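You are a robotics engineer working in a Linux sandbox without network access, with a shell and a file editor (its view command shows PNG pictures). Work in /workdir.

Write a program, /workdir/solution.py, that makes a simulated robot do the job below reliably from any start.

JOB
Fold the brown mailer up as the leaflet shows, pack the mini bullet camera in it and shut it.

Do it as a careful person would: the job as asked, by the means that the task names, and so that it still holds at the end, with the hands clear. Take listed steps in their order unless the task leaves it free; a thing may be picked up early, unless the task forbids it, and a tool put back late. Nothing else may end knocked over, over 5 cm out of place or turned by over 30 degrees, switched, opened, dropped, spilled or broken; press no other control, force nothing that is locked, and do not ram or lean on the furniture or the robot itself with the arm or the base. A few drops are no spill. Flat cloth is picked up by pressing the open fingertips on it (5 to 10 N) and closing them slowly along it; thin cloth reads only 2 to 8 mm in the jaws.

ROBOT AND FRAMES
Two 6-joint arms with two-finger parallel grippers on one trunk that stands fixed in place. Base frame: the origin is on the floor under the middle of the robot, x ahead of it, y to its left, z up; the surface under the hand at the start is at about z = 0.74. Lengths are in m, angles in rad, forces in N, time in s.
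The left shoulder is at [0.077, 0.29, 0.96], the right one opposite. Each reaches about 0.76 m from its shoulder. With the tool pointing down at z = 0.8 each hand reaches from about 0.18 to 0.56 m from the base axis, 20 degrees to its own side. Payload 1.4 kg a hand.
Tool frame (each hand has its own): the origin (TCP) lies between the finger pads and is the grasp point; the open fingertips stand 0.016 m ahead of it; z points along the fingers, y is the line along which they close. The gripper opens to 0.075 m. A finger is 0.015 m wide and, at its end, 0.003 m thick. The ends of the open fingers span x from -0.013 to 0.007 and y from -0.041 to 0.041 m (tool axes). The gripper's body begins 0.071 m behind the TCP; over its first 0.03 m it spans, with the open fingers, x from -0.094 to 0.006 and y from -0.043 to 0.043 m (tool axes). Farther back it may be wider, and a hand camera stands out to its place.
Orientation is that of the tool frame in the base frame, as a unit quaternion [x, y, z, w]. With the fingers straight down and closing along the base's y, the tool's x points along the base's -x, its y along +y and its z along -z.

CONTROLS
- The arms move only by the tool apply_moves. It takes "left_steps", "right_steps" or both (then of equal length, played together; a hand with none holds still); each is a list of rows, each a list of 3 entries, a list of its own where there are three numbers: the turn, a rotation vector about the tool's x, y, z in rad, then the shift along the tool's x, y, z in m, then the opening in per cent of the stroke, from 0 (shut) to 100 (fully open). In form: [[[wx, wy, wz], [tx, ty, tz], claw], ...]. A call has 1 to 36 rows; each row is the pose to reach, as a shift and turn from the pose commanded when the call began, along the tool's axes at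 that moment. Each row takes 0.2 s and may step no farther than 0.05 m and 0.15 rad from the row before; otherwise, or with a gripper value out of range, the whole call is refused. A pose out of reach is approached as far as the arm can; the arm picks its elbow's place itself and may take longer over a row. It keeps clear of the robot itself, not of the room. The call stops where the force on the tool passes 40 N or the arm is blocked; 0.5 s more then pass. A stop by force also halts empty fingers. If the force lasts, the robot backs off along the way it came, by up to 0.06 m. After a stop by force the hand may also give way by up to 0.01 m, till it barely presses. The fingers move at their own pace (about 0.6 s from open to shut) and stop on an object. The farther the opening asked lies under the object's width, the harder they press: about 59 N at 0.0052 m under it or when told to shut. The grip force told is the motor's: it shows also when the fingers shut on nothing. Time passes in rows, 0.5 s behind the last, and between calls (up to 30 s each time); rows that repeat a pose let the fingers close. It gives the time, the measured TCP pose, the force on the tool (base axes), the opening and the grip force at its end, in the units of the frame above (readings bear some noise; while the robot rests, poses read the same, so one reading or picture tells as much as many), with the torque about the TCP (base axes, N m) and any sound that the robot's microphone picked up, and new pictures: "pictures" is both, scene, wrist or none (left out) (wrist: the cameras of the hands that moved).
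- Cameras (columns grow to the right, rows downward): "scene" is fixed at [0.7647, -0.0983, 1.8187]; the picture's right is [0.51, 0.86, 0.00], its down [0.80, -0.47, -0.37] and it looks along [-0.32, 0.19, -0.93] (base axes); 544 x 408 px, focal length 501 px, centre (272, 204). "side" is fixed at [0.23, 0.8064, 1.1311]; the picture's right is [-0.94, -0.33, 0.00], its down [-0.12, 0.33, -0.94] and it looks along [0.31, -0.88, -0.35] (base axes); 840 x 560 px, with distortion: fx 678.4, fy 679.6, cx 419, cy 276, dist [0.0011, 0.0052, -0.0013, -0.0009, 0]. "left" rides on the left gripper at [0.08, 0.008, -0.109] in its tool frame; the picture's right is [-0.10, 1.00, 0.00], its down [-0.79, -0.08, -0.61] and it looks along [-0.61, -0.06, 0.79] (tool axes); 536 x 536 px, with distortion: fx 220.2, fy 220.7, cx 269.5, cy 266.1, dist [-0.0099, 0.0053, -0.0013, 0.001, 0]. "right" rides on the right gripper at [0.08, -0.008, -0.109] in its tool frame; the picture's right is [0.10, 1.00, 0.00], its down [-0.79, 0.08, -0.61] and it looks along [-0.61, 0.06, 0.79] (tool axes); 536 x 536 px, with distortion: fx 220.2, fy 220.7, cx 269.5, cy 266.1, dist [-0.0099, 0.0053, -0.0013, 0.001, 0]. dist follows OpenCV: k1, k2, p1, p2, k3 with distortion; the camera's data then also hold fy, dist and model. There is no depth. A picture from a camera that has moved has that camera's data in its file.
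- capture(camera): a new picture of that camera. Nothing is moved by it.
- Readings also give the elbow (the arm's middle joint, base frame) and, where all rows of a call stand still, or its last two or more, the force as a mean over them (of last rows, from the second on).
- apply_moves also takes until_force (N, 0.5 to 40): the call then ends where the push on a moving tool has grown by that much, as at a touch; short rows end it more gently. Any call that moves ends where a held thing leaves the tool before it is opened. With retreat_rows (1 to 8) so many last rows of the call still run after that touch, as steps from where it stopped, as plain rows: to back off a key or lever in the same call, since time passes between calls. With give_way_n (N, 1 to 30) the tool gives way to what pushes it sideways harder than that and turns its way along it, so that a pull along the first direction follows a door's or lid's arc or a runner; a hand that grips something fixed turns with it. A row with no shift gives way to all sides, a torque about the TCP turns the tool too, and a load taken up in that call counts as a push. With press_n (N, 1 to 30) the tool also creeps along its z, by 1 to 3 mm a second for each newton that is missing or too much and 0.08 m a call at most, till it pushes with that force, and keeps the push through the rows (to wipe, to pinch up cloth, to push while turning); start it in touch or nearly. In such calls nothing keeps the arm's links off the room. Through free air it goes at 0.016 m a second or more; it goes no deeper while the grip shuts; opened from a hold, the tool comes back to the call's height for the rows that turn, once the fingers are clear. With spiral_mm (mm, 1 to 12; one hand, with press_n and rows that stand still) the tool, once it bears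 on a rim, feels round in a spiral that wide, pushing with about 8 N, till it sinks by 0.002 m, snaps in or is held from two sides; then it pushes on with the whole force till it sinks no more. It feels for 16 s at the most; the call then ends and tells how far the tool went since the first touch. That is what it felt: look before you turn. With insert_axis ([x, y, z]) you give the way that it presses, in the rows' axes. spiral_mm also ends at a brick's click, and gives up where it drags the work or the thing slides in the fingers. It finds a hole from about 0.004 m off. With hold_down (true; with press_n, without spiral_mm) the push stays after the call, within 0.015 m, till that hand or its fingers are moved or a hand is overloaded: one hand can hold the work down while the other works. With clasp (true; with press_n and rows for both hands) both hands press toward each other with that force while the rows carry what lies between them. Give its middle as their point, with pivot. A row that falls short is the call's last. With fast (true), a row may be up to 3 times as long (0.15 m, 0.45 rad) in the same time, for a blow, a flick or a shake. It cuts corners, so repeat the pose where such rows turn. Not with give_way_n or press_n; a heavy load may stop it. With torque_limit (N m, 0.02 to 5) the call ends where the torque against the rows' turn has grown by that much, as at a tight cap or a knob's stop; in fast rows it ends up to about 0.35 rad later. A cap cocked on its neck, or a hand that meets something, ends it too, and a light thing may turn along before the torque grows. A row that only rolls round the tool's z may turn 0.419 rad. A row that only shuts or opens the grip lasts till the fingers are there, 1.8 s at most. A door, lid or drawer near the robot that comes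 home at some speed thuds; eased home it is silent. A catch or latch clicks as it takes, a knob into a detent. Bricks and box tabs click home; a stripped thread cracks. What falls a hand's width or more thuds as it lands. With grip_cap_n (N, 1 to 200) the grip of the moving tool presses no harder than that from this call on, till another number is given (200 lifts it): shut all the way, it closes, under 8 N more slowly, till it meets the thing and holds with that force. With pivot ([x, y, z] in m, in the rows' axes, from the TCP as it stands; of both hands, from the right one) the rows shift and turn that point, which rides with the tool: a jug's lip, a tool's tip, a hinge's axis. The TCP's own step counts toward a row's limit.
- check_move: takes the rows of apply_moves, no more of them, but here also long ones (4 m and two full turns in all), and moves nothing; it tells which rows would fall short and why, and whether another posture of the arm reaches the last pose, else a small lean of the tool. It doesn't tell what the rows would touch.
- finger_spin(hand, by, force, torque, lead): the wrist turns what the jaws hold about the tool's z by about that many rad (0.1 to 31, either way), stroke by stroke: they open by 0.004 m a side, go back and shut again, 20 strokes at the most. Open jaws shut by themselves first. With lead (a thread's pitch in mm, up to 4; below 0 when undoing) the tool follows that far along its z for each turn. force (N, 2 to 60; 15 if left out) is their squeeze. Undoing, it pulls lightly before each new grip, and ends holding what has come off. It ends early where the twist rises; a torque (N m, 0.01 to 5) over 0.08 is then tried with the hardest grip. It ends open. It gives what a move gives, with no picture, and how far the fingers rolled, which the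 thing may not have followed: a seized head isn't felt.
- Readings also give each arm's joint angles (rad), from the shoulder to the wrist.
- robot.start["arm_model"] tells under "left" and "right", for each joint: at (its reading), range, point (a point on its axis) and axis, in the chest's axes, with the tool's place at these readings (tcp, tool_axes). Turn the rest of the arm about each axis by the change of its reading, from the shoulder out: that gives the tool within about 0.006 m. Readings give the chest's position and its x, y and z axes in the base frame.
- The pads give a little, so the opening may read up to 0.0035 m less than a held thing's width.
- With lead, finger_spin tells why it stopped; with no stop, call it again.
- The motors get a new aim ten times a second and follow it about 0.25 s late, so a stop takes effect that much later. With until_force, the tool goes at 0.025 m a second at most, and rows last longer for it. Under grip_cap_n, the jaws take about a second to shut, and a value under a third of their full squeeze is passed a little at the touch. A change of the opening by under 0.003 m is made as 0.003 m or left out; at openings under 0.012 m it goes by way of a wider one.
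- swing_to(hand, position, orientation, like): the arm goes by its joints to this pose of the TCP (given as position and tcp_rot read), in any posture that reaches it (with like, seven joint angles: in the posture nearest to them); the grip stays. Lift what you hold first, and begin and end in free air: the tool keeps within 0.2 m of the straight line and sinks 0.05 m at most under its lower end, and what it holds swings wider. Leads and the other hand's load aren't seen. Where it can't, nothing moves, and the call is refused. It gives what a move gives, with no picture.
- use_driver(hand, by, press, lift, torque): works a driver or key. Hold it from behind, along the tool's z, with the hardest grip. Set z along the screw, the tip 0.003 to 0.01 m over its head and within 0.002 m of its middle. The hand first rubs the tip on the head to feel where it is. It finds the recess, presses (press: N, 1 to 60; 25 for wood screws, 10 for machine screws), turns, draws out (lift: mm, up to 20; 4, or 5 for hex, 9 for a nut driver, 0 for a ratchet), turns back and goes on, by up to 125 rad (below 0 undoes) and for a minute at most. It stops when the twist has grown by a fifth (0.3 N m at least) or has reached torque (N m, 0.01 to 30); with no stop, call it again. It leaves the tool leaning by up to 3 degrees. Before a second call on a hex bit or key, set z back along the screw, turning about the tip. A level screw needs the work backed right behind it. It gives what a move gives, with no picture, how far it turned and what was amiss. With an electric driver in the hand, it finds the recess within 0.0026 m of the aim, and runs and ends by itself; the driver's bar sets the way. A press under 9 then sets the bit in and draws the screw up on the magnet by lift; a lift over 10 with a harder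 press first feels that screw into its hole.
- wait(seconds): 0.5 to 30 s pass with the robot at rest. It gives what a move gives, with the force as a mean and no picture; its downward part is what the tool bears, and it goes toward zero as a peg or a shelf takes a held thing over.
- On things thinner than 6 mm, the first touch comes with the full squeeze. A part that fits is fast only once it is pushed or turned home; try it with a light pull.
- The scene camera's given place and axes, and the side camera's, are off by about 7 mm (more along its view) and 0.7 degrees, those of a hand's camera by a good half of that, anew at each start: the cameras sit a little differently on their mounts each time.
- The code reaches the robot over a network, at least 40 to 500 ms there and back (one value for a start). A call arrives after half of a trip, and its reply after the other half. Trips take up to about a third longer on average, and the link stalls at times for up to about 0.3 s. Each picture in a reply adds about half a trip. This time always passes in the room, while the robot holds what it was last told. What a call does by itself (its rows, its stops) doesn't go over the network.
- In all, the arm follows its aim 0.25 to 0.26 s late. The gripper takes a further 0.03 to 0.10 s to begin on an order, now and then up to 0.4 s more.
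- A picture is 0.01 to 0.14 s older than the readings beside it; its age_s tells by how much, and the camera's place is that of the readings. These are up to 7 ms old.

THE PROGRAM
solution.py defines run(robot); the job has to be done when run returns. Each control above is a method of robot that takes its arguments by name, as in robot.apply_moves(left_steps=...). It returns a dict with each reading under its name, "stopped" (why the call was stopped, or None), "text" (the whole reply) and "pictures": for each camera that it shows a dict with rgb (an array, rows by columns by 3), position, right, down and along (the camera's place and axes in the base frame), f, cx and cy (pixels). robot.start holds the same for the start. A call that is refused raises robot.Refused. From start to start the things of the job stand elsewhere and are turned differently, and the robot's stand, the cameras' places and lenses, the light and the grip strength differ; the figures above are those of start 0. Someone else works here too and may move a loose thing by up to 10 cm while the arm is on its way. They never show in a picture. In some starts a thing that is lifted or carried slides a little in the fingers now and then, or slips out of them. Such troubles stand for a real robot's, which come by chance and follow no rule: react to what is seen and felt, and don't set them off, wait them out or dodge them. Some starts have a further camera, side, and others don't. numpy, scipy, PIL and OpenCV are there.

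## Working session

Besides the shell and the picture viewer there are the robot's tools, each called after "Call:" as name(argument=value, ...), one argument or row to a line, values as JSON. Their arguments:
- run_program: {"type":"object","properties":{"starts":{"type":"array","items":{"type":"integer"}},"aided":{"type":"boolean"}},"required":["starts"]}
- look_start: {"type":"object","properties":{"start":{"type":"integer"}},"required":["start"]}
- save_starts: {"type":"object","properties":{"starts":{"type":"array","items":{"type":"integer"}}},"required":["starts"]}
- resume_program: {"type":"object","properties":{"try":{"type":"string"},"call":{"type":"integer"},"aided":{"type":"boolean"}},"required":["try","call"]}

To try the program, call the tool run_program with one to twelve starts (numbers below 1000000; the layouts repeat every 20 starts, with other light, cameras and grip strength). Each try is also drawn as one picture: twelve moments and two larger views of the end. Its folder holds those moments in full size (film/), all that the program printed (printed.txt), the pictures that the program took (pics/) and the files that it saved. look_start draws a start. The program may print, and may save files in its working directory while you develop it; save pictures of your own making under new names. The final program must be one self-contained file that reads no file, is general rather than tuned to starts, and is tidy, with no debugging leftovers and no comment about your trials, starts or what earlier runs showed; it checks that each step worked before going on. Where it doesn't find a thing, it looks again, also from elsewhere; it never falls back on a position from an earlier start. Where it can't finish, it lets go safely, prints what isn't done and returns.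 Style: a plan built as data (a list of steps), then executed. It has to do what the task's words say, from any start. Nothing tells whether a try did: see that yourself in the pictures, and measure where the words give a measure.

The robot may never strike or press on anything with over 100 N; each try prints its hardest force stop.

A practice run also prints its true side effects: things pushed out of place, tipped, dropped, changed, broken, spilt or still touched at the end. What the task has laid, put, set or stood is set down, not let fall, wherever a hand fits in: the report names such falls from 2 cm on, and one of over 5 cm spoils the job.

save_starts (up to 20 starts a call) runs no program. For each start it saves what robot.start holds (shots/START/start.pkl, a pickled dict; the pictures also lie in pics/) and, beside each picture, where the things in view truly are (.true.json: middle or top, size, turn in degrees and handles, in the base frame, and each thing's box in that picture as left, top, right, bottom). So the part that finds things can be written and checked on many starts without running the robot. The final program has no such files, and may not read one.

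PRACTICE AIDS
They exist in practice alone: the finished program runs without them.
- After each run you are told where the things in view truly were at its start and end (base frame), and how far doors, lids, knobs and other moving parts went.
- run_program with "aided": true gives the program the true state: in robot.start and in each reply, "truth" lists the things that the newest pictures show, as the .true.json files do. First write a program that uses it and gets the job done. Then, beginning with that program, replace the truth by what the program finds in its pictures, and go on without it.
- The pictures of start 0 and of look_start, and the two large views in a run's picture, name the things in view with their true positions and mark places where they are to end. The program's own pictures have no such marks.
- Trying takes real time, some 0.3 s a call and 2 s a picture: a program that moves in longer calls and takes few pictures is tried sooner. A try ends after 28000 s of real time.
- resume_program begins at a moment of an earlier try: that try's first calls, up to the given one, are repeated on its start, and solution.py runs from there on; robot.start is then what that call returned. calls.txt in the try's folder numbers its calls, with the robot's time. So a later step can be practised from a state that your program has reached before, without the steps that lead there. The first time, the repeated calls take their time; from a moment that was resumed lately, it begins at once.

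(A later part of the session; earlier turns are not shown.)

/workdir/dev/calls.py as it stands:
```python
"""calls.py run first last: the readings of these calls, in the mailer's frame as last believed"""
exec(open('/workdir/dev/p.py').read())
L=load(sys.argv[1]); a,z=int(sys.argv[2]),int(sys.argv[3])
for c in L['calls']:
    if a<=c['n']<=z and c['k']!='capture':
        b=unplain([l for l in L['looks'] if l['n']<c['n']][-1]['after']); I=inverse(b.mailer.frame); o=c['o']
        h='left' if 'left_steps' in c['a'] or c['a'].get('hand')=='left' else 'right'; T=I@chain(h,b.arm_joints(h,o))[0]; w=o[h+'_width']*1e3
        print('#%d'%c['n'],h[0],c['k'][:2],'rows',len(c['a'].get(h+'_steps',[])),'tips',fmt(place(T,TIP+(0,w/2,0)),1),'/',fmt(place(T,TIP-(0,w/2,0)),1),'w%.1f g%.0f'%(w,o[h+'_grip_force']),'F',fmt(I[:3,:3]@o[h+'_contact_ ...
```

View /workdir/dev/m.png

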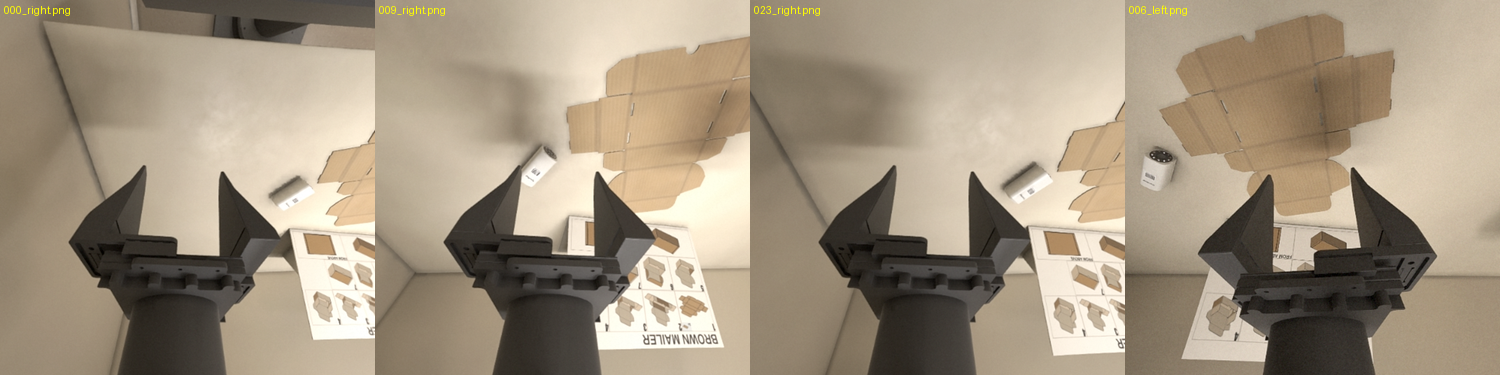

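```bash
cd /workdir && python3 dev/calls.py 087s62 91 108 | cut -c1-170;python3 dev/calls.py 087s62 140 166 | cut -c1-170; sed -n '/^S5/,/L19/p' runs/087_start62/dev.txt | cut -c1-120; for s in 63 65 66 68 69 70; do python3 dev/brief.py 087s$s 2 13 | sed 's/ ERR[^]]*\]/]/g' | tr '\n' ' '; echo; done
```

```text
#91 r ap rows 17 tips -34.1 -292.5 163.2 / -28.6 -367.2 163.6 w74.9 g0 F 0 0 -0 
#92 l ap rows 10 tips -43.0 37.5 23.0 / -117.6 37.8 17.0 w74.9 g0 F -2 1 0 
#96 l ap rows 1 tips -43.9 40.4 20.2 / -118.6 40.5 15.0 w74.9 g0 F 2 -2 -1 
#97 l ap rows 1 tips -45.6 41.6 12.6 / -120.3 41.6 7.6 w74.9 g0 F 1 0 1 
#98 l ap rows 2 tips -45.3 39.1 9.2 / -120.0 39.4 4.1 w74.9 g0 F -2 2 1 
#99 l ap rows 5 tips -46.7 40.2 2.8 / -121.5 40.1 -1.9 w74.9 g0 F 1 1 7 
#100 l ap rows 9 tips -54.5 44.9 -4.5 / -128.6 45.3 -5.8 w74.2 g0 F 5 1 27 
#101 l ap rows 4 tips -50.3 47.0 2.0 / -109.2 47.3 -1.5 w59.0 g0 F 0 0 7 stopped in row 4 (left hand): the arm was blocked (hand on something outside); the commanded pose
#102 l ap rows 5 tips -47.8 40.4 60.2 / -122.6 40.2 62.5 w74.9 g0 F 1 -1 -3 
#107 l ap rows 5 tips -52.7 41.2 12.7 / -127.5 40.5 10.9 w74.9 g0 F 1 -2 1 
#108 l sw rows 0 tips -47.6 44.8 15.3 / -122.4 44.7 11.2 w74.9 g0 F 2 -1 -1 
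#143 l ap rows 1 tips -48.7 41.9 15.0 / -123.5 42.1 11.3 w74.9 g0 F 0 0 -0 
#144 l ap rows 1 tips -45.0 39.8 11.4 / -119.7 40.0 6.4 w74.9 g0 F -1 1 1 
#145 l ap rows 5 tips -45.5 40.3 4.2 / -120.3 40.5 -0.7 w74.9 g0 F -2 0 8 
#146 l ap rows 9 tips -56.5 44.8 -4.3 / -130.7 44.6 -5.4 w74.2 g0 F 7 -1 27 
#147 l ap rows 4 tips -59.8 45.0 -4.9 / -124.1 44.7 -5.7 w64.3 g8 F 1 -1 30 
#148 l ap rows 36 tips -51.4 41.7 -1.7 / -111.2 41.5 17.9 w62.9 g7 F -3 -1 29 
#149 l ap rows 27 tips -50.1 39.3 0.4 / -65.9 39.6 9.4 w18.2 g0 F -1 0 24 
#150 l ap rows 5 tips -52.3 39.6 1.7 / -123.0 39.8 24.6 w74.4 g0 F -2 0 14 
#151 l ap rows 7 tips -43.4 39.7 67.9 / -118.3 39.6 67.9 w74.9 g0 F 1 1 -1 
#156 l ap rows 5 tips -44.0 40.4 30.9 / -118.8 40.2 33.6 w74.9 g0 F 1 -1 1 
#160 l ap rows 1 tips -43.8 40.2 31.1 / -118.7 40.1 33.7 w74.9 g0 F 0 0 1 
#161 l ap rows 2 tips -44.7 40.4 11.9 / -119.5 40.4 14.7 w74.9 g0 F 0 1 1 
#162 l ap rows 5 tips -44.6 40.2 3.0 / -119.5 40.1 5.6 w74.9 g0 F -1 0 5 
#163 l ap rows 9 tips -42.3 43.1 3.3 / -117.1 43.1 5.0 w74.9 g0 F 0 0 1 stopped in row 9 (left hand): the arm was blocked (hand on something outside); the commanded pose 
#164 l ap rows 2 tips -42.5 43.1 3.3 / -117.4 43.1 5.0 w74.9 g0 F 0 0 1 
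#165 l ap rows 4 tips -50.5 50.2 21.2 / -125.3 50.0 25.7 w74.9 g0 F 0 1 -1 
#166 l ap rows 4 tips -49.0 54.2 52.7 / -123.8 53.7 57.4 w74.9 g0 F 0 -1 -2 
S5 #90 lift the front wall
  L11 #95 ssl q0.92 0s |  @407 20 -4 | d 9 -2 -0  
   stop #101: stopped in row 4 (left hand): the arm was blocked (hand on something outside); the commanded pose is
  L12 #106 sslr q0.95 1s |  @413 19 -7 | d 9 -3 -0  
  L13 #111 ssl q0.93 0s |  @413 19 -7 | d 9 -3 -0  
   stop #117: stopped in row 4 (left hand): the arm was blocked (hand on something outside); the commanded pose is
  L14 #122 sslr q0.94 1s | bw=64 @420 19 -9 | d 9 -3 -0  
  L15 #127 ssl q0.94 0s |  @420 19 -9 | d 9 -3 -0  
   stop #132: stopped in row 4 (left hand): the arm was blocked (hand on something outside); the commanded pose is
  L16 #137 sslr q0.94 1s |  @429 16 -11 | d 10 -3 -1  
  L17 #142 ssl q0.94 0s |  @429 16 -11 | d 10 -3 -1  
  L18 #155 sslr q0.93 1s | fw=11 bw=61 @426 17 -11 | d 9 -3 -0  
  L19 #159 ssl q0.91 0s |  @426 17 -11 | d 9 -3 -0  
== 087_start63 S2#25 [L3  @380 175 28] [L4 lbe=29] S3#45 [L6 lbe=49 @354 78 42] S4#60 [L8 bw=32 lbe=71 @337 33 1] [L10 bw=65 lbe=24 @416 22 -4] S5#93 [L12 fw=12 bw=63 @411 22 -4] [L14 fw=21] S6#130 [L18 fw=87 lfe=-20 rfe=-20] S7#169 S8#169 [L22 fw=69 lfe=-14 rfe=-14] S9#196 [L24 fw=74 lfe=84] S10#211 [L25 ] [L26 bw=50 lbe=86] S11#225 [L30 fw=77 rfe=83] S12#255 [L32 bw=52 rbe=87] S13#270 [L34 fw=87] 
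== 087_start65 S2#23 [L3  @297 50 -5] [L4 lbe=30] S3#44 [L6 lbe=48 @333 81 42] S4#59 [L8 bw=30 lbe=71 @336 34 0] [L10 bw=68 lbe=26 @415 28 -8] S5#91 [L11 l=-2] [L12 fw=9 bw=61] [L14 fw=16] S6#128 [L18 fw=88 lfe=-14 rfe=-14] S7#173 S8#173 [L22 fw=70 lfe=-10 rfe=-10] S9#199 [L24 fw=76 lfe=81] S10#215 [L25 ] [L26 bw=52 lbe=78] S11#227 [L30 rfe=86] S12#258 [L32 rbe=87] S13#272 [L34 fw=88] 
== 087_start66 S2#27 [L4  @384 150 22] [L5 lbe=30] S3#47 [L7 lbe=49 @358 73 42] S4#62 [L9 bw=31 lbe=71 @337 32 0] [L11 bw=69 lbe=23 llw=-3 @420 17 -5] S5#94 <stop #106 force> [L13 fw=13 bw=64] <stop #123 force> [L15 fw=19 @431 16 -4] S6#128 [L19 fw=87 lfe=-12 rfe=-12] S7#169 S8#169 [L23 fw=70 lfe=-8 rfe=-8] S9#194 [L25 fw=74 lfe=86] S10#209 [L27 bw=53 lbe=88] S11#224 [L30 ] [L31 fw=77 rfe=86] S12#254 [L33 bw=57 rbe=94] S13#269 <stop #276 force> {RECOVER #277 the right arm was stopped in row 3 (left hand): the force on the tool passed its limit at 40 N (t} [L35 fw=87] 
== 087_start68 S2#28 [L5  @282 57 -18] [L6 lbe=30] S3#50 [L8 lbe=49 @314 91 43] S4#65 [L10 bw=31 lbe=71 @331 44 0] [L12 bw=66 lbe=24 @416 36 -4] S5#98 [L13 l=-2] [L14 fw=8 bw=61 @411 35 -4] [L16 fw=11] [L18 fw=20] S6#150 [L21 ] [L22 fw=86 lfe=-11 rfe=-11] S7#194 S8#194 [L25 ] [L26 fw=69 lfe=-8 rfe=-8] S9#219 [L28 fw=74 lfe=85] S10#235 [L30 bw=52 lbe=85] S11#249 [L33 ] [L34 fw=77 rfe=90] S12#278 [L35 ] [L36 bw=56 rbe=93] S13#292 [L37 ] [L38 fw=87] 
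== 087_start69 S2#24 [L3  @405 43 27] <stop #37 blocked> [L4 lbe=10 @416 25 25] [L6 lbe=28] S3#61 [L8 lbe=47 @348 68 42] S4#76 [L10 bw=32 lbe=70 @329 28 0] [L12 bw=67 lbe=23 @409 15 -5] S5#109 [L14 fw=12 bw=63] <stop #138 force> [L17 ] <stop #155 blocked> [L18 fw=15 bw=58 @432 3 -9] [L19 ] <stop #172 force> [L20 fw=18 bw=55 @442 -1 -13] S6#177 [L23 ] [L24 fw=87 lfe=-12 rfe=-12] S7#223 S8#223 [L26  @421 16 -2] [L27 ] [L28 ] [L29 ] [L30 fw=69 lfe=-8 rfe=-8] S9#268 [L32 fw=73 lfe=81] S10#283 [L34 bw=51 lbe=87] S11#298 [L37 ] [L38 fw=76 rfe=87] S12#328 [L39 ] [L40 bw=54 rbe=87] S13#343 [L41 ] [L42 fw=87] 
== 087_start70 S2#23 [L3  @301 111 16] [L4 lbe=30] S3#43 [L6 lbe=50 @336 83 42] S4#58 [L8 bw=33 lbe=70 @339 37 0] [L10 bw=66 lbe=24 @416 27 -4] S5#90 [L12 fw=17] S6#110 [L16 fw=89 lfe=-18 rfe=-18] S7#156 S8#156 [L20 fw=71 lfe=-14 rfe=-14] S9#182 [L22 fw=76 lfe=86] S10#197 [L24 bw=54 lbe=91] S11#212 [L26 ] [L27 ] [L28 fw=79 rfe=85] S12#240 [L29 ] [L30 rbe=91] S13#254 [L31 ] [L32 fw=89] 
```

```bash
cd /workdir && wc src/*.py
```

```text
# Notes (dev only)
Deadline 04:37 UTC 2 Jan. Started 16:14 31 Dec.
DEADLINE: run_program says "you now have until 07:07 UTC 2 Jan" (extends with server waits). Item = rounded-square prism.
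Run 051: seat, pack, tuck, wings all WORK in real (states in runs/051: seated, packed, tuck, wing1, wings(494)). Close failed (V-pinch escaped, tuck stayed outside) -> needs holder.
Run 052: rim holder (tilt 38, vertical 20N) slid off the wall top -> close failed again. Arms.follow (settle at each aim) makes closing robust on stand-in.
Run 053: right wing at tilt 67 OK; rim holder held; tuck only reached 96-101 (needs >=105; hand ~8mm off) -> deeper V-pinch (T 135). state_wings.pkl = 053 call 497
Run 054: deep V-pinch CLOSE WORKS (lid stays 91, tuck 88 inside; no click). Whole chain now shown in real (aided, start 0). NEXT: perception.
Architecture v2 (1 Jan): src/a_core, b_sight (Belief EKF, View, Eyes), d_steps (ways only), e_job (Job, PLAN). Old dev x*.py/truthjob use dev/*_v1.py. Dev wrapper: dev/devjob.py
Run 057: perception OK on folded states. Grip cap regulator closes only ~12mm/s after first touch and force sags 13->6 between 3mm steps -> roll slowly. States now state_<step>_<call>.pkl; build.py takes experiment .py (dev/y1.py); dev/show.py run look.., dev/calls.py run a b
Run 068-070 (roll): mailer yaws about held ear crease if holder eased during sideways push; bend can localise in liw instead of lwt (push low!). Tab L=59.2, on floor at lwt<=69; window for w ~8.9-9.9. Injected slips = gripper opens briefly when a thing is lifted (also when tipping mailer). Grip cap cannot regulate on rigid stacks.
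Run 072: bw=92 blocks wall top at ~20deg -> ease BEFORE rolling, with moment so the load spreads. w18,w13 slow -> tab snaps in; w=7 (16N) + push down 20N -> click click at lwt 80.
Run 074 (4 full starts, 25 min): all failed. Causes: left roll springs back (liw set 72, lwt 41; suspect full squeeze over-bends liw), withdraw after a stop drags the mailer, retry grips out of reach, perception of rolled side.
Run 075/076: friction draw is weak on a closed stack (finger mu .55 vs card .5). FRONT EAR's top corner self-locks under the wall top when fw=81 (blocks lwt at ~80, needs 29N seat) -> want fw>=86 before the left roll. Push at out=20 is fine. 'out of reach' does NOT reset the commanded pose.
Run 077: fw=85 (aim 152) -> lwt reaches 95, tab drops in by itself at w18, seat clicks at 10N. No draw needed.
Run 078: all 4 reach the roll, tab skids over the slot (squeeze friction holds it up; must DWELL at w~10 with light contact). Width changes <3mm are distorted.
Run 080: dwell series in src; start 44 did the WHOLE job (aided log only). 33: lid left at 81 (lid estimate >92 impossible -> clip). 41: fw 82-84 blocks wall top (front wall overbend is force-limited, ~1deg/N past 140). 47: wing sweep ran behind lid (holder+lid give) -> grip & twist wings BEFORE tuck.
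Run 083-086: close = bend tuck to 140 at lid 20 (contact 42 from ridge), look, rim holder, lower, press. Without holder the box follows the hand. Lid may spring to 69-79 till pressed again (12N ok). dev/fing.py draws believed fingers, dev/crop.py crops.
  497  2741 22188 src/a_core.py
  403  2671 22730 src/b_sight.py
  362  2821 20830 src/d_steps.py
  487  2197 22475 src/e_job.py
 1749 10430 88223 total
```

```bash
cd /workdir && cat src/a_core.py
```

```text
"""Fold a roll-end mailer from its flat blank, pack the bullet camera and shut the lid.

Lengths are in mm, forces in N and angles in degrees unless a name says otherwise; joint angles are in rad.
The mailer's frame lies under the middle of its floor: u toward the lid, v to the left, z up.
"""
import re
from contextlib import suppress
from dataclasses import dataclass, field, replace
from functools import partial
from itertools import product

import cv2
import numpy as np
from scipy.spatial.transform import Rotation

# ---------------------------------------------------------------- geometry

TABLE_Z = 740.0
SIDES = {'left': 1, 'right': -1}
OTHER = {'left': 'right', 'right': 'left'}


class Trouble(Exception):
    """A step did not go as planned."""


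def sin(degrees):
    return np.sin(np.radians(degrees))


def cos(degrees):
    return np.cos(np.radians(degrees))


def atan(y, x):
    return np.degrees(np.arctan2(y, x))


def rigid(position=(0, 0, 0), axes=np.eye(3)):
    frame = np.eye(4)
    frame[:3, :3], frame[:3, 3] = axes, position
    return frame


def shift(x=0.0, y=0.0, z=0.0):
    return rigid((x, y, z))


def turn(x=0.0, y=0.0, z=0.0):
    """The frame turned by this rotation vector."""
    return rigid(axes=cv2.Rodrigues(np.radians([x, y, z], dtype=float))[0])


def inverse(frame):
    return rigid(-frame[:3, :3].T @ frame[:3, 3], frame[:3, :3].T)


def place(frame, points):
    return np.asarray(points, float) @ frame[:3, :3].T + frame[:3, 3]


def rotvec(frame):
    return Rotation.from_matrix(frame[:3, :3]).as_rotvec(degrees=True)


def heading(frame):
    return atan(frame[1, 0], frame[0, 0])


def gap(a, b):
    """Distance and angle between two frames."""
    step = inverse(a) @ b
    return np.linalg.norm(step[:3, 3]), np.linalg.norm(rotvec(step))


def between(a, b, part):
    step = inverse(a) @ b
    return a @ shift(*part * step[:3, 3]) @ turn(*part * rotvec(step))


# ---------------------------------------------------------------- the mailer

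CARD = 2.8
CREASE_STRENGTH = 0.9       # the moment that folds a crease, in N mm for each mm of its length
ELASTIC = 17.0              # a crease bent no farther than this springs back fully
KEPT = 0.63                 # the part of any further bend that stays


def set_by(angle):
    """The angle that a crease springs back to from this one."""
    return KEPT * (angle - ELASTIC)


@dataclass
class Panel:
    parent: str
    crease: np.ndarray      # on the flat blank: x toward the panel, y along the crease, z out of the inner face
    outline: np.ndarray     # (u, v) on the flat blank

    def __post_init__(self):
        own = place(inverse(self.crease), np.c_[self.outline, np.zeros(len(self.outline))])
        self.length = own[:, 0].max()
        self.bounds = own[:, :2].min(axis=0), own[:, :2].max(axis=0)
        self.strength = CREASE_STRENGTH * np.ptp(own[own[:, 0] < 1, 1])


def cut_pattern():
    def panel(parent, u, v, direction, outline):
        return Panel(parent, shift(u, v, CARD / 2) @ turn(z=direction), np.array(outline, float))

    def mirrored(half):
        return half + [(u, -v) for u, v in half[::-1]]

    panels = {
        'floor': panel(None, 0, 0, 0, mirrored([(-54, 93.3), (54, 93.3)])),
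        'front wall': panel('floor', -54, 0, 180, mirrored([(-112, 90), (-54, 90)])),
        'back wall': panel('floor', 54, 0, 0, mirrored([(54, 90), (112, 90)])),
        'lid': panel('back wall', 112, 0, 0, mirrored([(112, 82), (216.6, 82)])),
        'tuck flap': panel('lid', 216.6, 0, 0, mirrored([(216.6, 77.8), (249, 77.5), (261, 72.5), (267.7, 59)])),
    }
    ear = [(57, 90), (110, 90), (108.5, 114), (95, 138.4), (61, 138.4), (57, 135)]
    for side, s in SIDES.items():
        for name, parent, u, v, outline in [
            ('front ear', 'front wall', -83.5, 90, [(-u, v) for u, v in ear]),
            ('back ear', 'back wall', 83.5, 90, ear),
            ('outer wall', 'floor', 0, 93.3, [(-55, 93.3), (55, 93.3), (55, 151.3), (-55, 151.3)]),
            ('wall top', f'{side} outer wall', 0, 151.3, [(-51, 151.3), (51, 151.3), (51, 158), (-51, 158)]),
            ('inner wall', f'{side} wall top', 0, 158, [(-51, 158), (51, 158), (48.5, 213), (-48.5, 213)]),
            ('lid wing', 'lid', 162, 82, [(114.5, 82), (118, 95), (125.5, 105.5), (139, 118), (159, 130.6), (193, 130.6), (210, 82)]),
        ]:
            panels[f'{side} {name}'] = panel(parent, u, s * v, s * 90, [(a, s * b) for a, b in outline])
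    return panels


PANELS = cut_pattern()


@dataclass
class Mailer:
    frame: np.ndarray
    angles: dict = field(default_factory=lambda: dict.fromkeys(PANELS, 0.0))

    def carried(self, name):
        """Takes points of the flat blank to where this panel has carried them, in the base frame."""
        panel = PANELS[name]
        if panel.parent is None:
            return self.frame
        return self.crease(name) @ turn(y=-self.angles[name]) @ inverse(panel.crease)

    def crease(self, name):
        return self.carried(PANELS[name].parent) @ PANELS[name].crease

    def face(self, name):
        """The crease's frame, turned with its panel."""
        return self.crease(name) @ turn(y=-self.angles[name])

    def folded(self, angles):
        return Mailer(self.frame, {**self.angles, **angles})

    def toward(self, station, part):
        """The mailer so far on its way to a station (x, y, heading) on the table."""
        first = np.r_[self.frame[:2, 3], heading(self.frame)]
        x, y, yaw = first + part * (station - first)
        return Mailer(shift(x, y, TABLE_Z) @ turn(z=yaw), self.angles)

    def spring(self, name, angle):
        """The moment that bends a crease from where it rests to this angle."""
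        rest = self.angles[name]
        farthest = max(angle, rest / KEPT + ELASTIC)
        return PANELS[name].strength * (angle - max(rest, set_by(angle))) / (farthest - set_by(farthest))

    def blocks(self):
        return [(self.face(name), (*panel.bounds[0], -CARD / 2), (*panel.bounds[1], CARD / 2)) if panel.parent else
                (self.frame, (*panel.bounds[0], 0), (*panel.bounds[1], CARD)) for name, panel in PANELS.items()]

    def corners(self):
        return np.vstack([place(self.carried(name), np.c_[panel.outline, np.full(len(panel.outline), CARD / 2)])
                          for name, panel in PANELS.items()])


# ---------------------------------------------------------------- the arms

DOWN = rigid(axes=np.diag([-1.0, 1.0, -1.0]))
TIP = np.array([-2.0, 0.0, 16.0])
WRIST = np.array([-44.0, 0.0, -166.3])
HAND = np.array([*product((-80, -44, -8), (-30, 0, 30), (-85,), (16,)), *product((-58, -30), (-44, 44), (-95,), (12,)),
                 (-44, 0, -130, 35), (-44, 0, -166, 36), (30, 0, -120, 9), (55, 0, -120, 9), (88, 0, -118, 23)], float)
FINGERS = np.array([(-2, 0, 10, 7), (-5, 0, -8, 10), (-10, 0, -28, 14), (-20, 0, -52, 18)], float)
FURNITURE = [(np.eye(4), (-2000, -2000, 0), (2000, 2000, TABLE_Z)), (np.eye(4), (-200, -480, 0), (165, 480, 895))]
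STROKE = 75.0
ZERO = np.array([0, 0, 1, 1, 1, 0]) * np.pi / 2
LOWER = np.array([-2.583, -1.535, 0.4, -1.535, 0.035, -2.059])
UPPER = np.array([3.019, 2.059, 3.054, 1.535, 3.106, 2.059])
STIFFNESS = np.array([80, 80, 80, 10, 10, 10]) * 1000.0     # N mm / rad
SAG = 3.0                           # how far the readings sink under a firm press
DEAD_BAND = np.array([4, 13, 9, 9, 9, 5.5]) / 1000
DETOURS = sorted(product((0, -50, -100, 50), (0, 60, 130), (0, 30, 70, 120)), key=np.linalg.norm)      # ahead, outward, up


def chain(side, joints):
    """The tool's frame, and a point and the direction of each joint's axis."""
    s = SIDES[side]
    points = [(60, 919), (80, 960), (80, 1224), (325, 1284), (325, 1210), (325, 1210)]
    axes = [(0, 0, -s), (0, 1, 0), (0, 1, 0), (0, 1, 0), (s, 0, 0), (0, 0, s)]
    frame, lines = np.eye(4), []
    for (x, z), axis, angle in zip(points, np.array(axes), np.degrees(joints - ZERO)):
        lines.append((place(frame, (x, 300 * s, z)), frame[:3, :3] @ axis))
        frame = frame @ shift(x, 300 * s, z) @ turn(*axis * angle) @ shift(-x, -300 * s, -z)
    return frame @ shift(281, 300 * s, 1043.7) @ DOWN, *np.swapaxes(lines, 0, 1)


def forward(side, joints):
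    """The tool's frame and its Jacobian."""
    tool, points, axes = chain(side, joints)
    return tool, np.vstack([np.cross(axes, tool[:3, 3] - points).T, axes.T])


def backward(side, tool):
    """The joint angles for a tool frame; the elbow's is out of its range where the arm is too short."""
    s = SIDES[side]
    x, y, z = place(tool, WRIST) - (60, 300 * s, 960)
    azimuth = np.arctan2(y, x)
    m = turn(z=-np.degrees(azimuth)) @ tool @ DOWN
    pitch, lean, roll = np.arctan2(m[0, 2], m[2, 2]), -np.arcsin(m[1, 2]), np.arctan2(m[1, 0], m[1, 1])
    out, up = np.hypot(x, y) - 20 + 74 * np.sin(pitch), z + 74 * np.cos(pitch)
    upper, fore, crank = 264, np.hypot(245, 60), np.arctan2(245, 60)
    bend = np.arccos(np.clip((out ** 2 + up ** 2 - upper ** 2 - fore ** 2) / (2 * upper * fore), -1, 1))
    shoulder = np.arctan2(out, up) - np.arctan2(fore * np.sin(bend), upper + fore * np.cos(bend))
    return ZERO + (-s * azimuth, shoulder, bend - crank, pitch - shoulder - bend + crank, s * lean, s * roll)


def margin(joints):
    return min((joints - LOWER).min(), (UPPER - joints).min())


@dataclass
class Aim:
    """Where a hand truly is to be, how far open, and what it presses with there (base axes)."""
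    tool: np.ndarray
    width: float = 0.0
    force: np.ndarray = field(default_factory=lambda: np.zeros(3))
    moment: np.ndarray = field(default_factory=lambda: np.zeros(3))     # about the TCP, N mm

    def toward(self, other, part):
        mixed = [a + part * (b - a) for a, b in
                 [(self.width, other.width), (self.force, other.force), (self.moment, other.moment)]]
        return Aim(between(self.tool, other.tool, part), *mixed)

    def moved(self, x=0.0, y=0.0, z=0.0):
        return Aim(shift(x, y, z) @ self.tool, self.width)

    def drawn_back(self, distance):
        return Aim(self.tool @ shift(z=-distance), self.width)

    def opened(self, width):
        return replace(self, width=width)

    def pushing(self, force):
        return Aim(self.tool, self.width, force, np.cross(self.tool[:3, :3] @ TIP, force))


def aim(frame, point, attitude, width=0.0, finger=0, force=(0, 0, 0), moment=(0, 0, 0)):
    """Puts the middle of the fingertips, or the tip of the finger on that side of the tool's y, on a point.

    All is given in `frame`; `attitude` turns the hand from pointing down that frame's z.
    """
    tip = TIP + (0, finger * width / 2, 0)
    tool = frame @ shift(*point) @ attitude @ DOWN @ shift(*-tip)
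    force = frame[:3, :3] @ force
    return Aim(tool, width, force, frame[:3, :3] @ moment + np.cross(tool[:3, :3] @ tip, force))


def motor_joints(side, goal, offsets=0.0):
    """The joint angles that reach an aim, and how far beyond them the soft joints must be told to go."""
    joints = backward(side, goal.tool)
    return joints - offsets, forward(side, joints)[1].T @ np.r_[goal.force, goal.moment] / STIFFNESS


def reach_margin(side, path):
    return min(margin(sum(motor_joints(side, goal))) for goal in path)


def within_reach(side, goal):
    """The aim, with the hand turned about its fingertips as far as the joints need."""
    tool = goal.tool
    for _ in range(12):
        tool = chain(side, np.clip(backward(side, tool), LOWER + 0.03, UPPER - 0.03))[0]
        tool = shift(*place(goal.tool, TIP) - place(tool, TIP)) @ tool
    return replace(goal, tool=tool)


def balls(side, goal, fingers=False):
    """The arm as balls (x, y, z, radius)."""
    _, points, axes = chain(side, backward(side, goal.tool))
    own = np.vstack([HAND] + [FINGERS + (0, s * goal.width / 2, 0, 0) for s in (-1, 1) if fingers])
    links = [*np.linspace(points[2], points[3], 6), points[4] + SIDES[side] * 45 * axes[4], points[4] + SIDES[side] * 72 * axes[4]]
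    return np.vstack([np.c_[place(goal.tool, own[:, :3]), own[:, 3]], np.c_[links, np.full(len(links), 35)]])


@dataclass
class Obstacles:
    blocks: list            # (frame, low corner, high corner)
    arm: np.ndarray = field(default_factory=lambda: np.zeros((0, 4)))
    load: float = 0.0       # the radius of what the moving hand holds

    def room(self, side, path, fingers=False):
        """How far the arm keeps from them on a path."""
        own = np.vstack([balls(side, goal, fingers) for goal in path] + [(*goal.tool[:3, 3], self.load) for goal in path if self.load])
        rooms = [np.linalg.norm(own[:, :3] - ball[:3], axis=1) - ball[3] - 10 for ball in self.arm]
        for frame, low, high in self.blocks:
            points = place(inverse(frame), own[:, :3])
            rooms.append(np.linalg.norm(points - np.clip(points, low, high), axis=1))
        return (np.min(rooms, axis=0) - own[:, 3]).min()

    def ease(self, side, path, fingers=False):
        """Above 1 where a path is well within reach and clear, below 0 where it cannot be gone."""
        return min(reach_margin(side, path) / 0.15, self.room(side, path, fingers) / 15)


def easiest(side, make, around=Obstacles(FURNITURE), **choices):
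    """Of all choices for the ways that `make` lays out, the first that is easy to go, else the easiest."""
    best = (-0.5, None)
    for values in product(*choices.values()):
        choice = dict(zip(choices, values))
        score = around.ease(side, sum(make(**choice).values(), []))
        if score > best[0]:
            best = (score, choice)
        if score >= 1:
            break
    if best[1] is None:
        raise Trouble(f'the {side} arm cannot get there')
    return best[1]


def read_tool(reading, side):
    return rigid(np.multiply(reading[f'{side}_position'], 1000), Rotation.from_quat(reading[f'{side}_tcp_rot']).as_matrix())


class Arm:
    """Turns aims into commands: it allows for the joints' offsets, softness and friction."""

    def __init__(self, side, reading):
        self.side = side
        self.offsets = np.zeros(6)      # true minus read joint angles
        self.rest_at(reading)

    def rest_at(self, reading):
        self.commanded = read_tool(reading, self.side)
        self.joints = backward(self.side, self.commanded)
        self.drag = np.zeros(6)         # the way each joint last moved
        self.aim = Aim(forward(self.side, self.joints + self.offsets)[0], reading[f'{self.side}_width'] * 1000)

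    def command_for(self, goal):
        joints, give = motor_joints(self.side, goal, self.offsets)
        self.drag = np.clip(self.drag + (joints - self.joints) / 0.002, -1, 1)
        self.joints, self.aim = joints, goal
        return forward(self.side, np.clip(joints + give + DEAD_BAND * self.drag, LOWER + 0.004, UPPER - 0.004))[0]

    def row(self, command, width):
        step = inverse(self.commanded) @ command
        return [np.radians(rotvec(step)).tolist(), (step[:3, 3] / 1000).tolist(), float(np.clip(100 * width / STROKE, 0, 100))]


class Arms:
    def __init__(self, robot):
        self.robot = robot
        self.reading = robot.start
        self.clicks = 0
        self.arm = {side: Arm(side, robot.start) for side in SIDES}

    def width(self, side):
        return self.reading[f'{side}_width'] * 1000

    def tool(self, side):
        """Where the tool truly is, as far as the readings tell."""
        return forward(side, backward(side, read_tool(self.reading, side)) + self.arm[side].offsets)[0]

    def miss(self, side):
        """How far the fingertips are from their aim."""
        return np.linalg.norm(place(self.arm[side].aim.tool, TIP) - place(self.tool(side), TIP))

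    def correct(self, side, offsets):
        """Takes over new joint offsets; the hand stays where it is."""
        arm = self.arm[side]
        arm.offsets, arm.aim = offsets, replace(arm.aim, tool=chain(side, arm.joints + offsets)[0])

    def move(self, side, path, pace=20.0, rest=1, grip=None):
        """Takes a hand through a list of aims, at about `pace` mm a row."""
        arm = self.arm[side]
        goals, last = [], arm.aim
        for goal in path:
            distance, angle = gap(last.tool, goal.tool)
            count = int(np.ceil(max(distance / pace, angle / (2 + pace / 5), np.linalg.norm(goal.force - last.force) / 4,
                                    abs(goal.width - last.width) / (2 * pace), 1)))
            goals += [last.toward(goal, (i + 1) / count) for i in range(count)]
            last = goal
        if reach_margin(side, goals) < -0.12:
            raise Trouble(f'the {side} arm cannot reach')
        goals += [last] * rest
        rows, command = [], arm.commanded
        for number, goal in enumerate(goals):
            start, command = command, arm.command_for(goal)
            distance, angle = gap(start, command)
            count = int(np.ceil(max(distance / 47, angle / 8.3, 1)))
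            rows += [(between(start, command, (i + 1) / count), goal.width, number) for i in range(count)]
        for first in range(0, len(rows), 36):
            part = rows[first:first + 36]
            options = {f'{side}_steps': [arm.row(command, width) for command, width, _ in part]}
            if grip:
                options['grip_cap_n'] = grip
            self.reading = self.robot.apply_moves(**options)
            arm.commanded = part[-1][0]
            self.clicks += self.reading['text'].count('click')
            stop = self.reading['stopped']
            if stop:
                self.take_up(side)
            if stop and 'left the tool' in stop:
                row = min(map(int, re.findall(r'row (\d+)', stop) + [len(part)]))
                return self.move(side, goals[part[row - 1][2]:], pace=40, rest=0)
            if stop:
                raise Trouble(f'the {side} arm was {stop}')
            if any(float(metres) > 0.02 for metres in re.findall(r'short by (\d+\.\d+) m', self.reading['text'])):
                raise Trouble(f'the {side} arm fell short')

    def take_up(self, side):
        """A stop leaves both hands where they are; the other one takes up its push again."""
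        held = self.arm[OTHER[side]].aim
        for arm in self.arm.values():
            arm.rest_at(self.reading)
        if np.any(held.force):
            self.move(OTHER[side], [held])

    def settle(self, side, most=10.0, rounds=3, tolerance=2.0):
        """Pushes on, with up to `most` N, till the hand has truly reached its aim."""
        arm = self.arm[side]
        for _ in range(rounds):
            goal = arm.aim
            if self.miss(side) < tolerance:
                return
            joints = backward(side, goal.tool)
            missing = joints - backward(side, self.tool(side))
            loaded = missing * arm.drag > 0
            arm.drag = np.where(np.abs(missing) > 0.002, np.sign(missing), arm.drag)
            load = np.r_[goal.force, goal.moment] + np.linalg.solve(forward(side, joints)[1].T, STIFFNESS * missing * loaded)
            load *= most / max(most, np.linalg.norm(load[:3]))
            self.move(side, [replace(goal, force=load[:3], moment=load[3:])])

    def follow(self, side, path, most):
        """Goes from aim to aim and settles at each; the push found at one is kept for the next."""
        force, moment = np.zeros((2, 3))
        for goal in path:
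            self.move(side, [replace(goal, force=goal.force + force, moment=goal.moment + moment)], pace=10)
            self.settle(side, most, 2)
            force, moment = self.arm[side].aim.force - goal.force, self.arm[side].aim.moment - goal.moment

    def press(self, side, goal):
        """Sets the fingertips down at an aim, and only then builds up its force. Tells how much higher they met something."""
        free = Aim(goal.tool, goal.width)
        self.move(side, [free.moved(z=9)], pace=15, rest=0)
        self.settle(side, 3, 1)
        self.move(side, [free.moved(z=-6)], pace=5)
        higher = np.clip((self.tool(side) - goal.tool)[2, 3] - SAG, -10, 6)
        self.move(side, [replace(goal, tool=shift(z=higher) @ goal.tool)])
        return higher

    def withdraw(self, side):
        """Opens a hand a little and draws it back and up, as far as it will go."""
        free = Aim(self.tool(side), min(self.width(side) + 20, STROKE))
        for distance in (0, 20, 45):
            with suppress(Trouble):
                self.move(side, [within_reach(side, free.drawn_back(distance).moved(z=distance / 3))], pace=12)

    def travel(self, side, goal, around):
        """Goes to an aim through free air, by the joints, with the least detour that keeps clear."""
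        here = self.arm[side].aim
        first, last = (backward(side, end.tool) for end in (here, goal))
        count = int(np.ceil(max(gap(here.tool, goal.tool)[0] / 30, np.abs(last - first).max() / 0.12, 4)))
        parts = np.arange(1, count) / count
        direct = [Aim(forward(side, first + part * (last - first))[0], here.toward(goal, part).width) for part in parts]
        enough, best = min(1, around.ease(side, [here, goal], fingers=True)) - 0.05, (-np.inf, None)
        for x, y, z in DETOURS:
            path = [step.moved(*sin(180 * part) ** 0.7 * np.array([x, SIDES[side] * y, z])) for step, part in zip(direct, parts)]
            best = max(best, (around.ease(side, path, fingers=True), path), key=lambda pair: pair[0])
            if best[0] >= enough:
                break
        if best[0] < min(enough, 0):
            raise Trouble(f'the {side} arm finds no free way')
        self.move(side, best[1] + [goal], pace=45)
        self.anchor(side)

    def anchor(self, side):
        """Rows are relative to the last command; where the readings show that it was lost, it is given anew."""
        arm = self.arm[side]
        joints = backward(side, arm.commanded)
        if np.any(np.abs(backward(side, read_tool(self.reading, side)) - joints) > 2 * DEAD_BAND):
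            self.reading = self.robot.swing_to(hand=side, position=(arm.commanded[:3, 3] / 1000).tolist(), like=np.insert(joints, 2, 0).tolist(),
                                               orientation=Rotation.from_matrix(arm.commanded[:3, :3]).as_quat().tolist())
```

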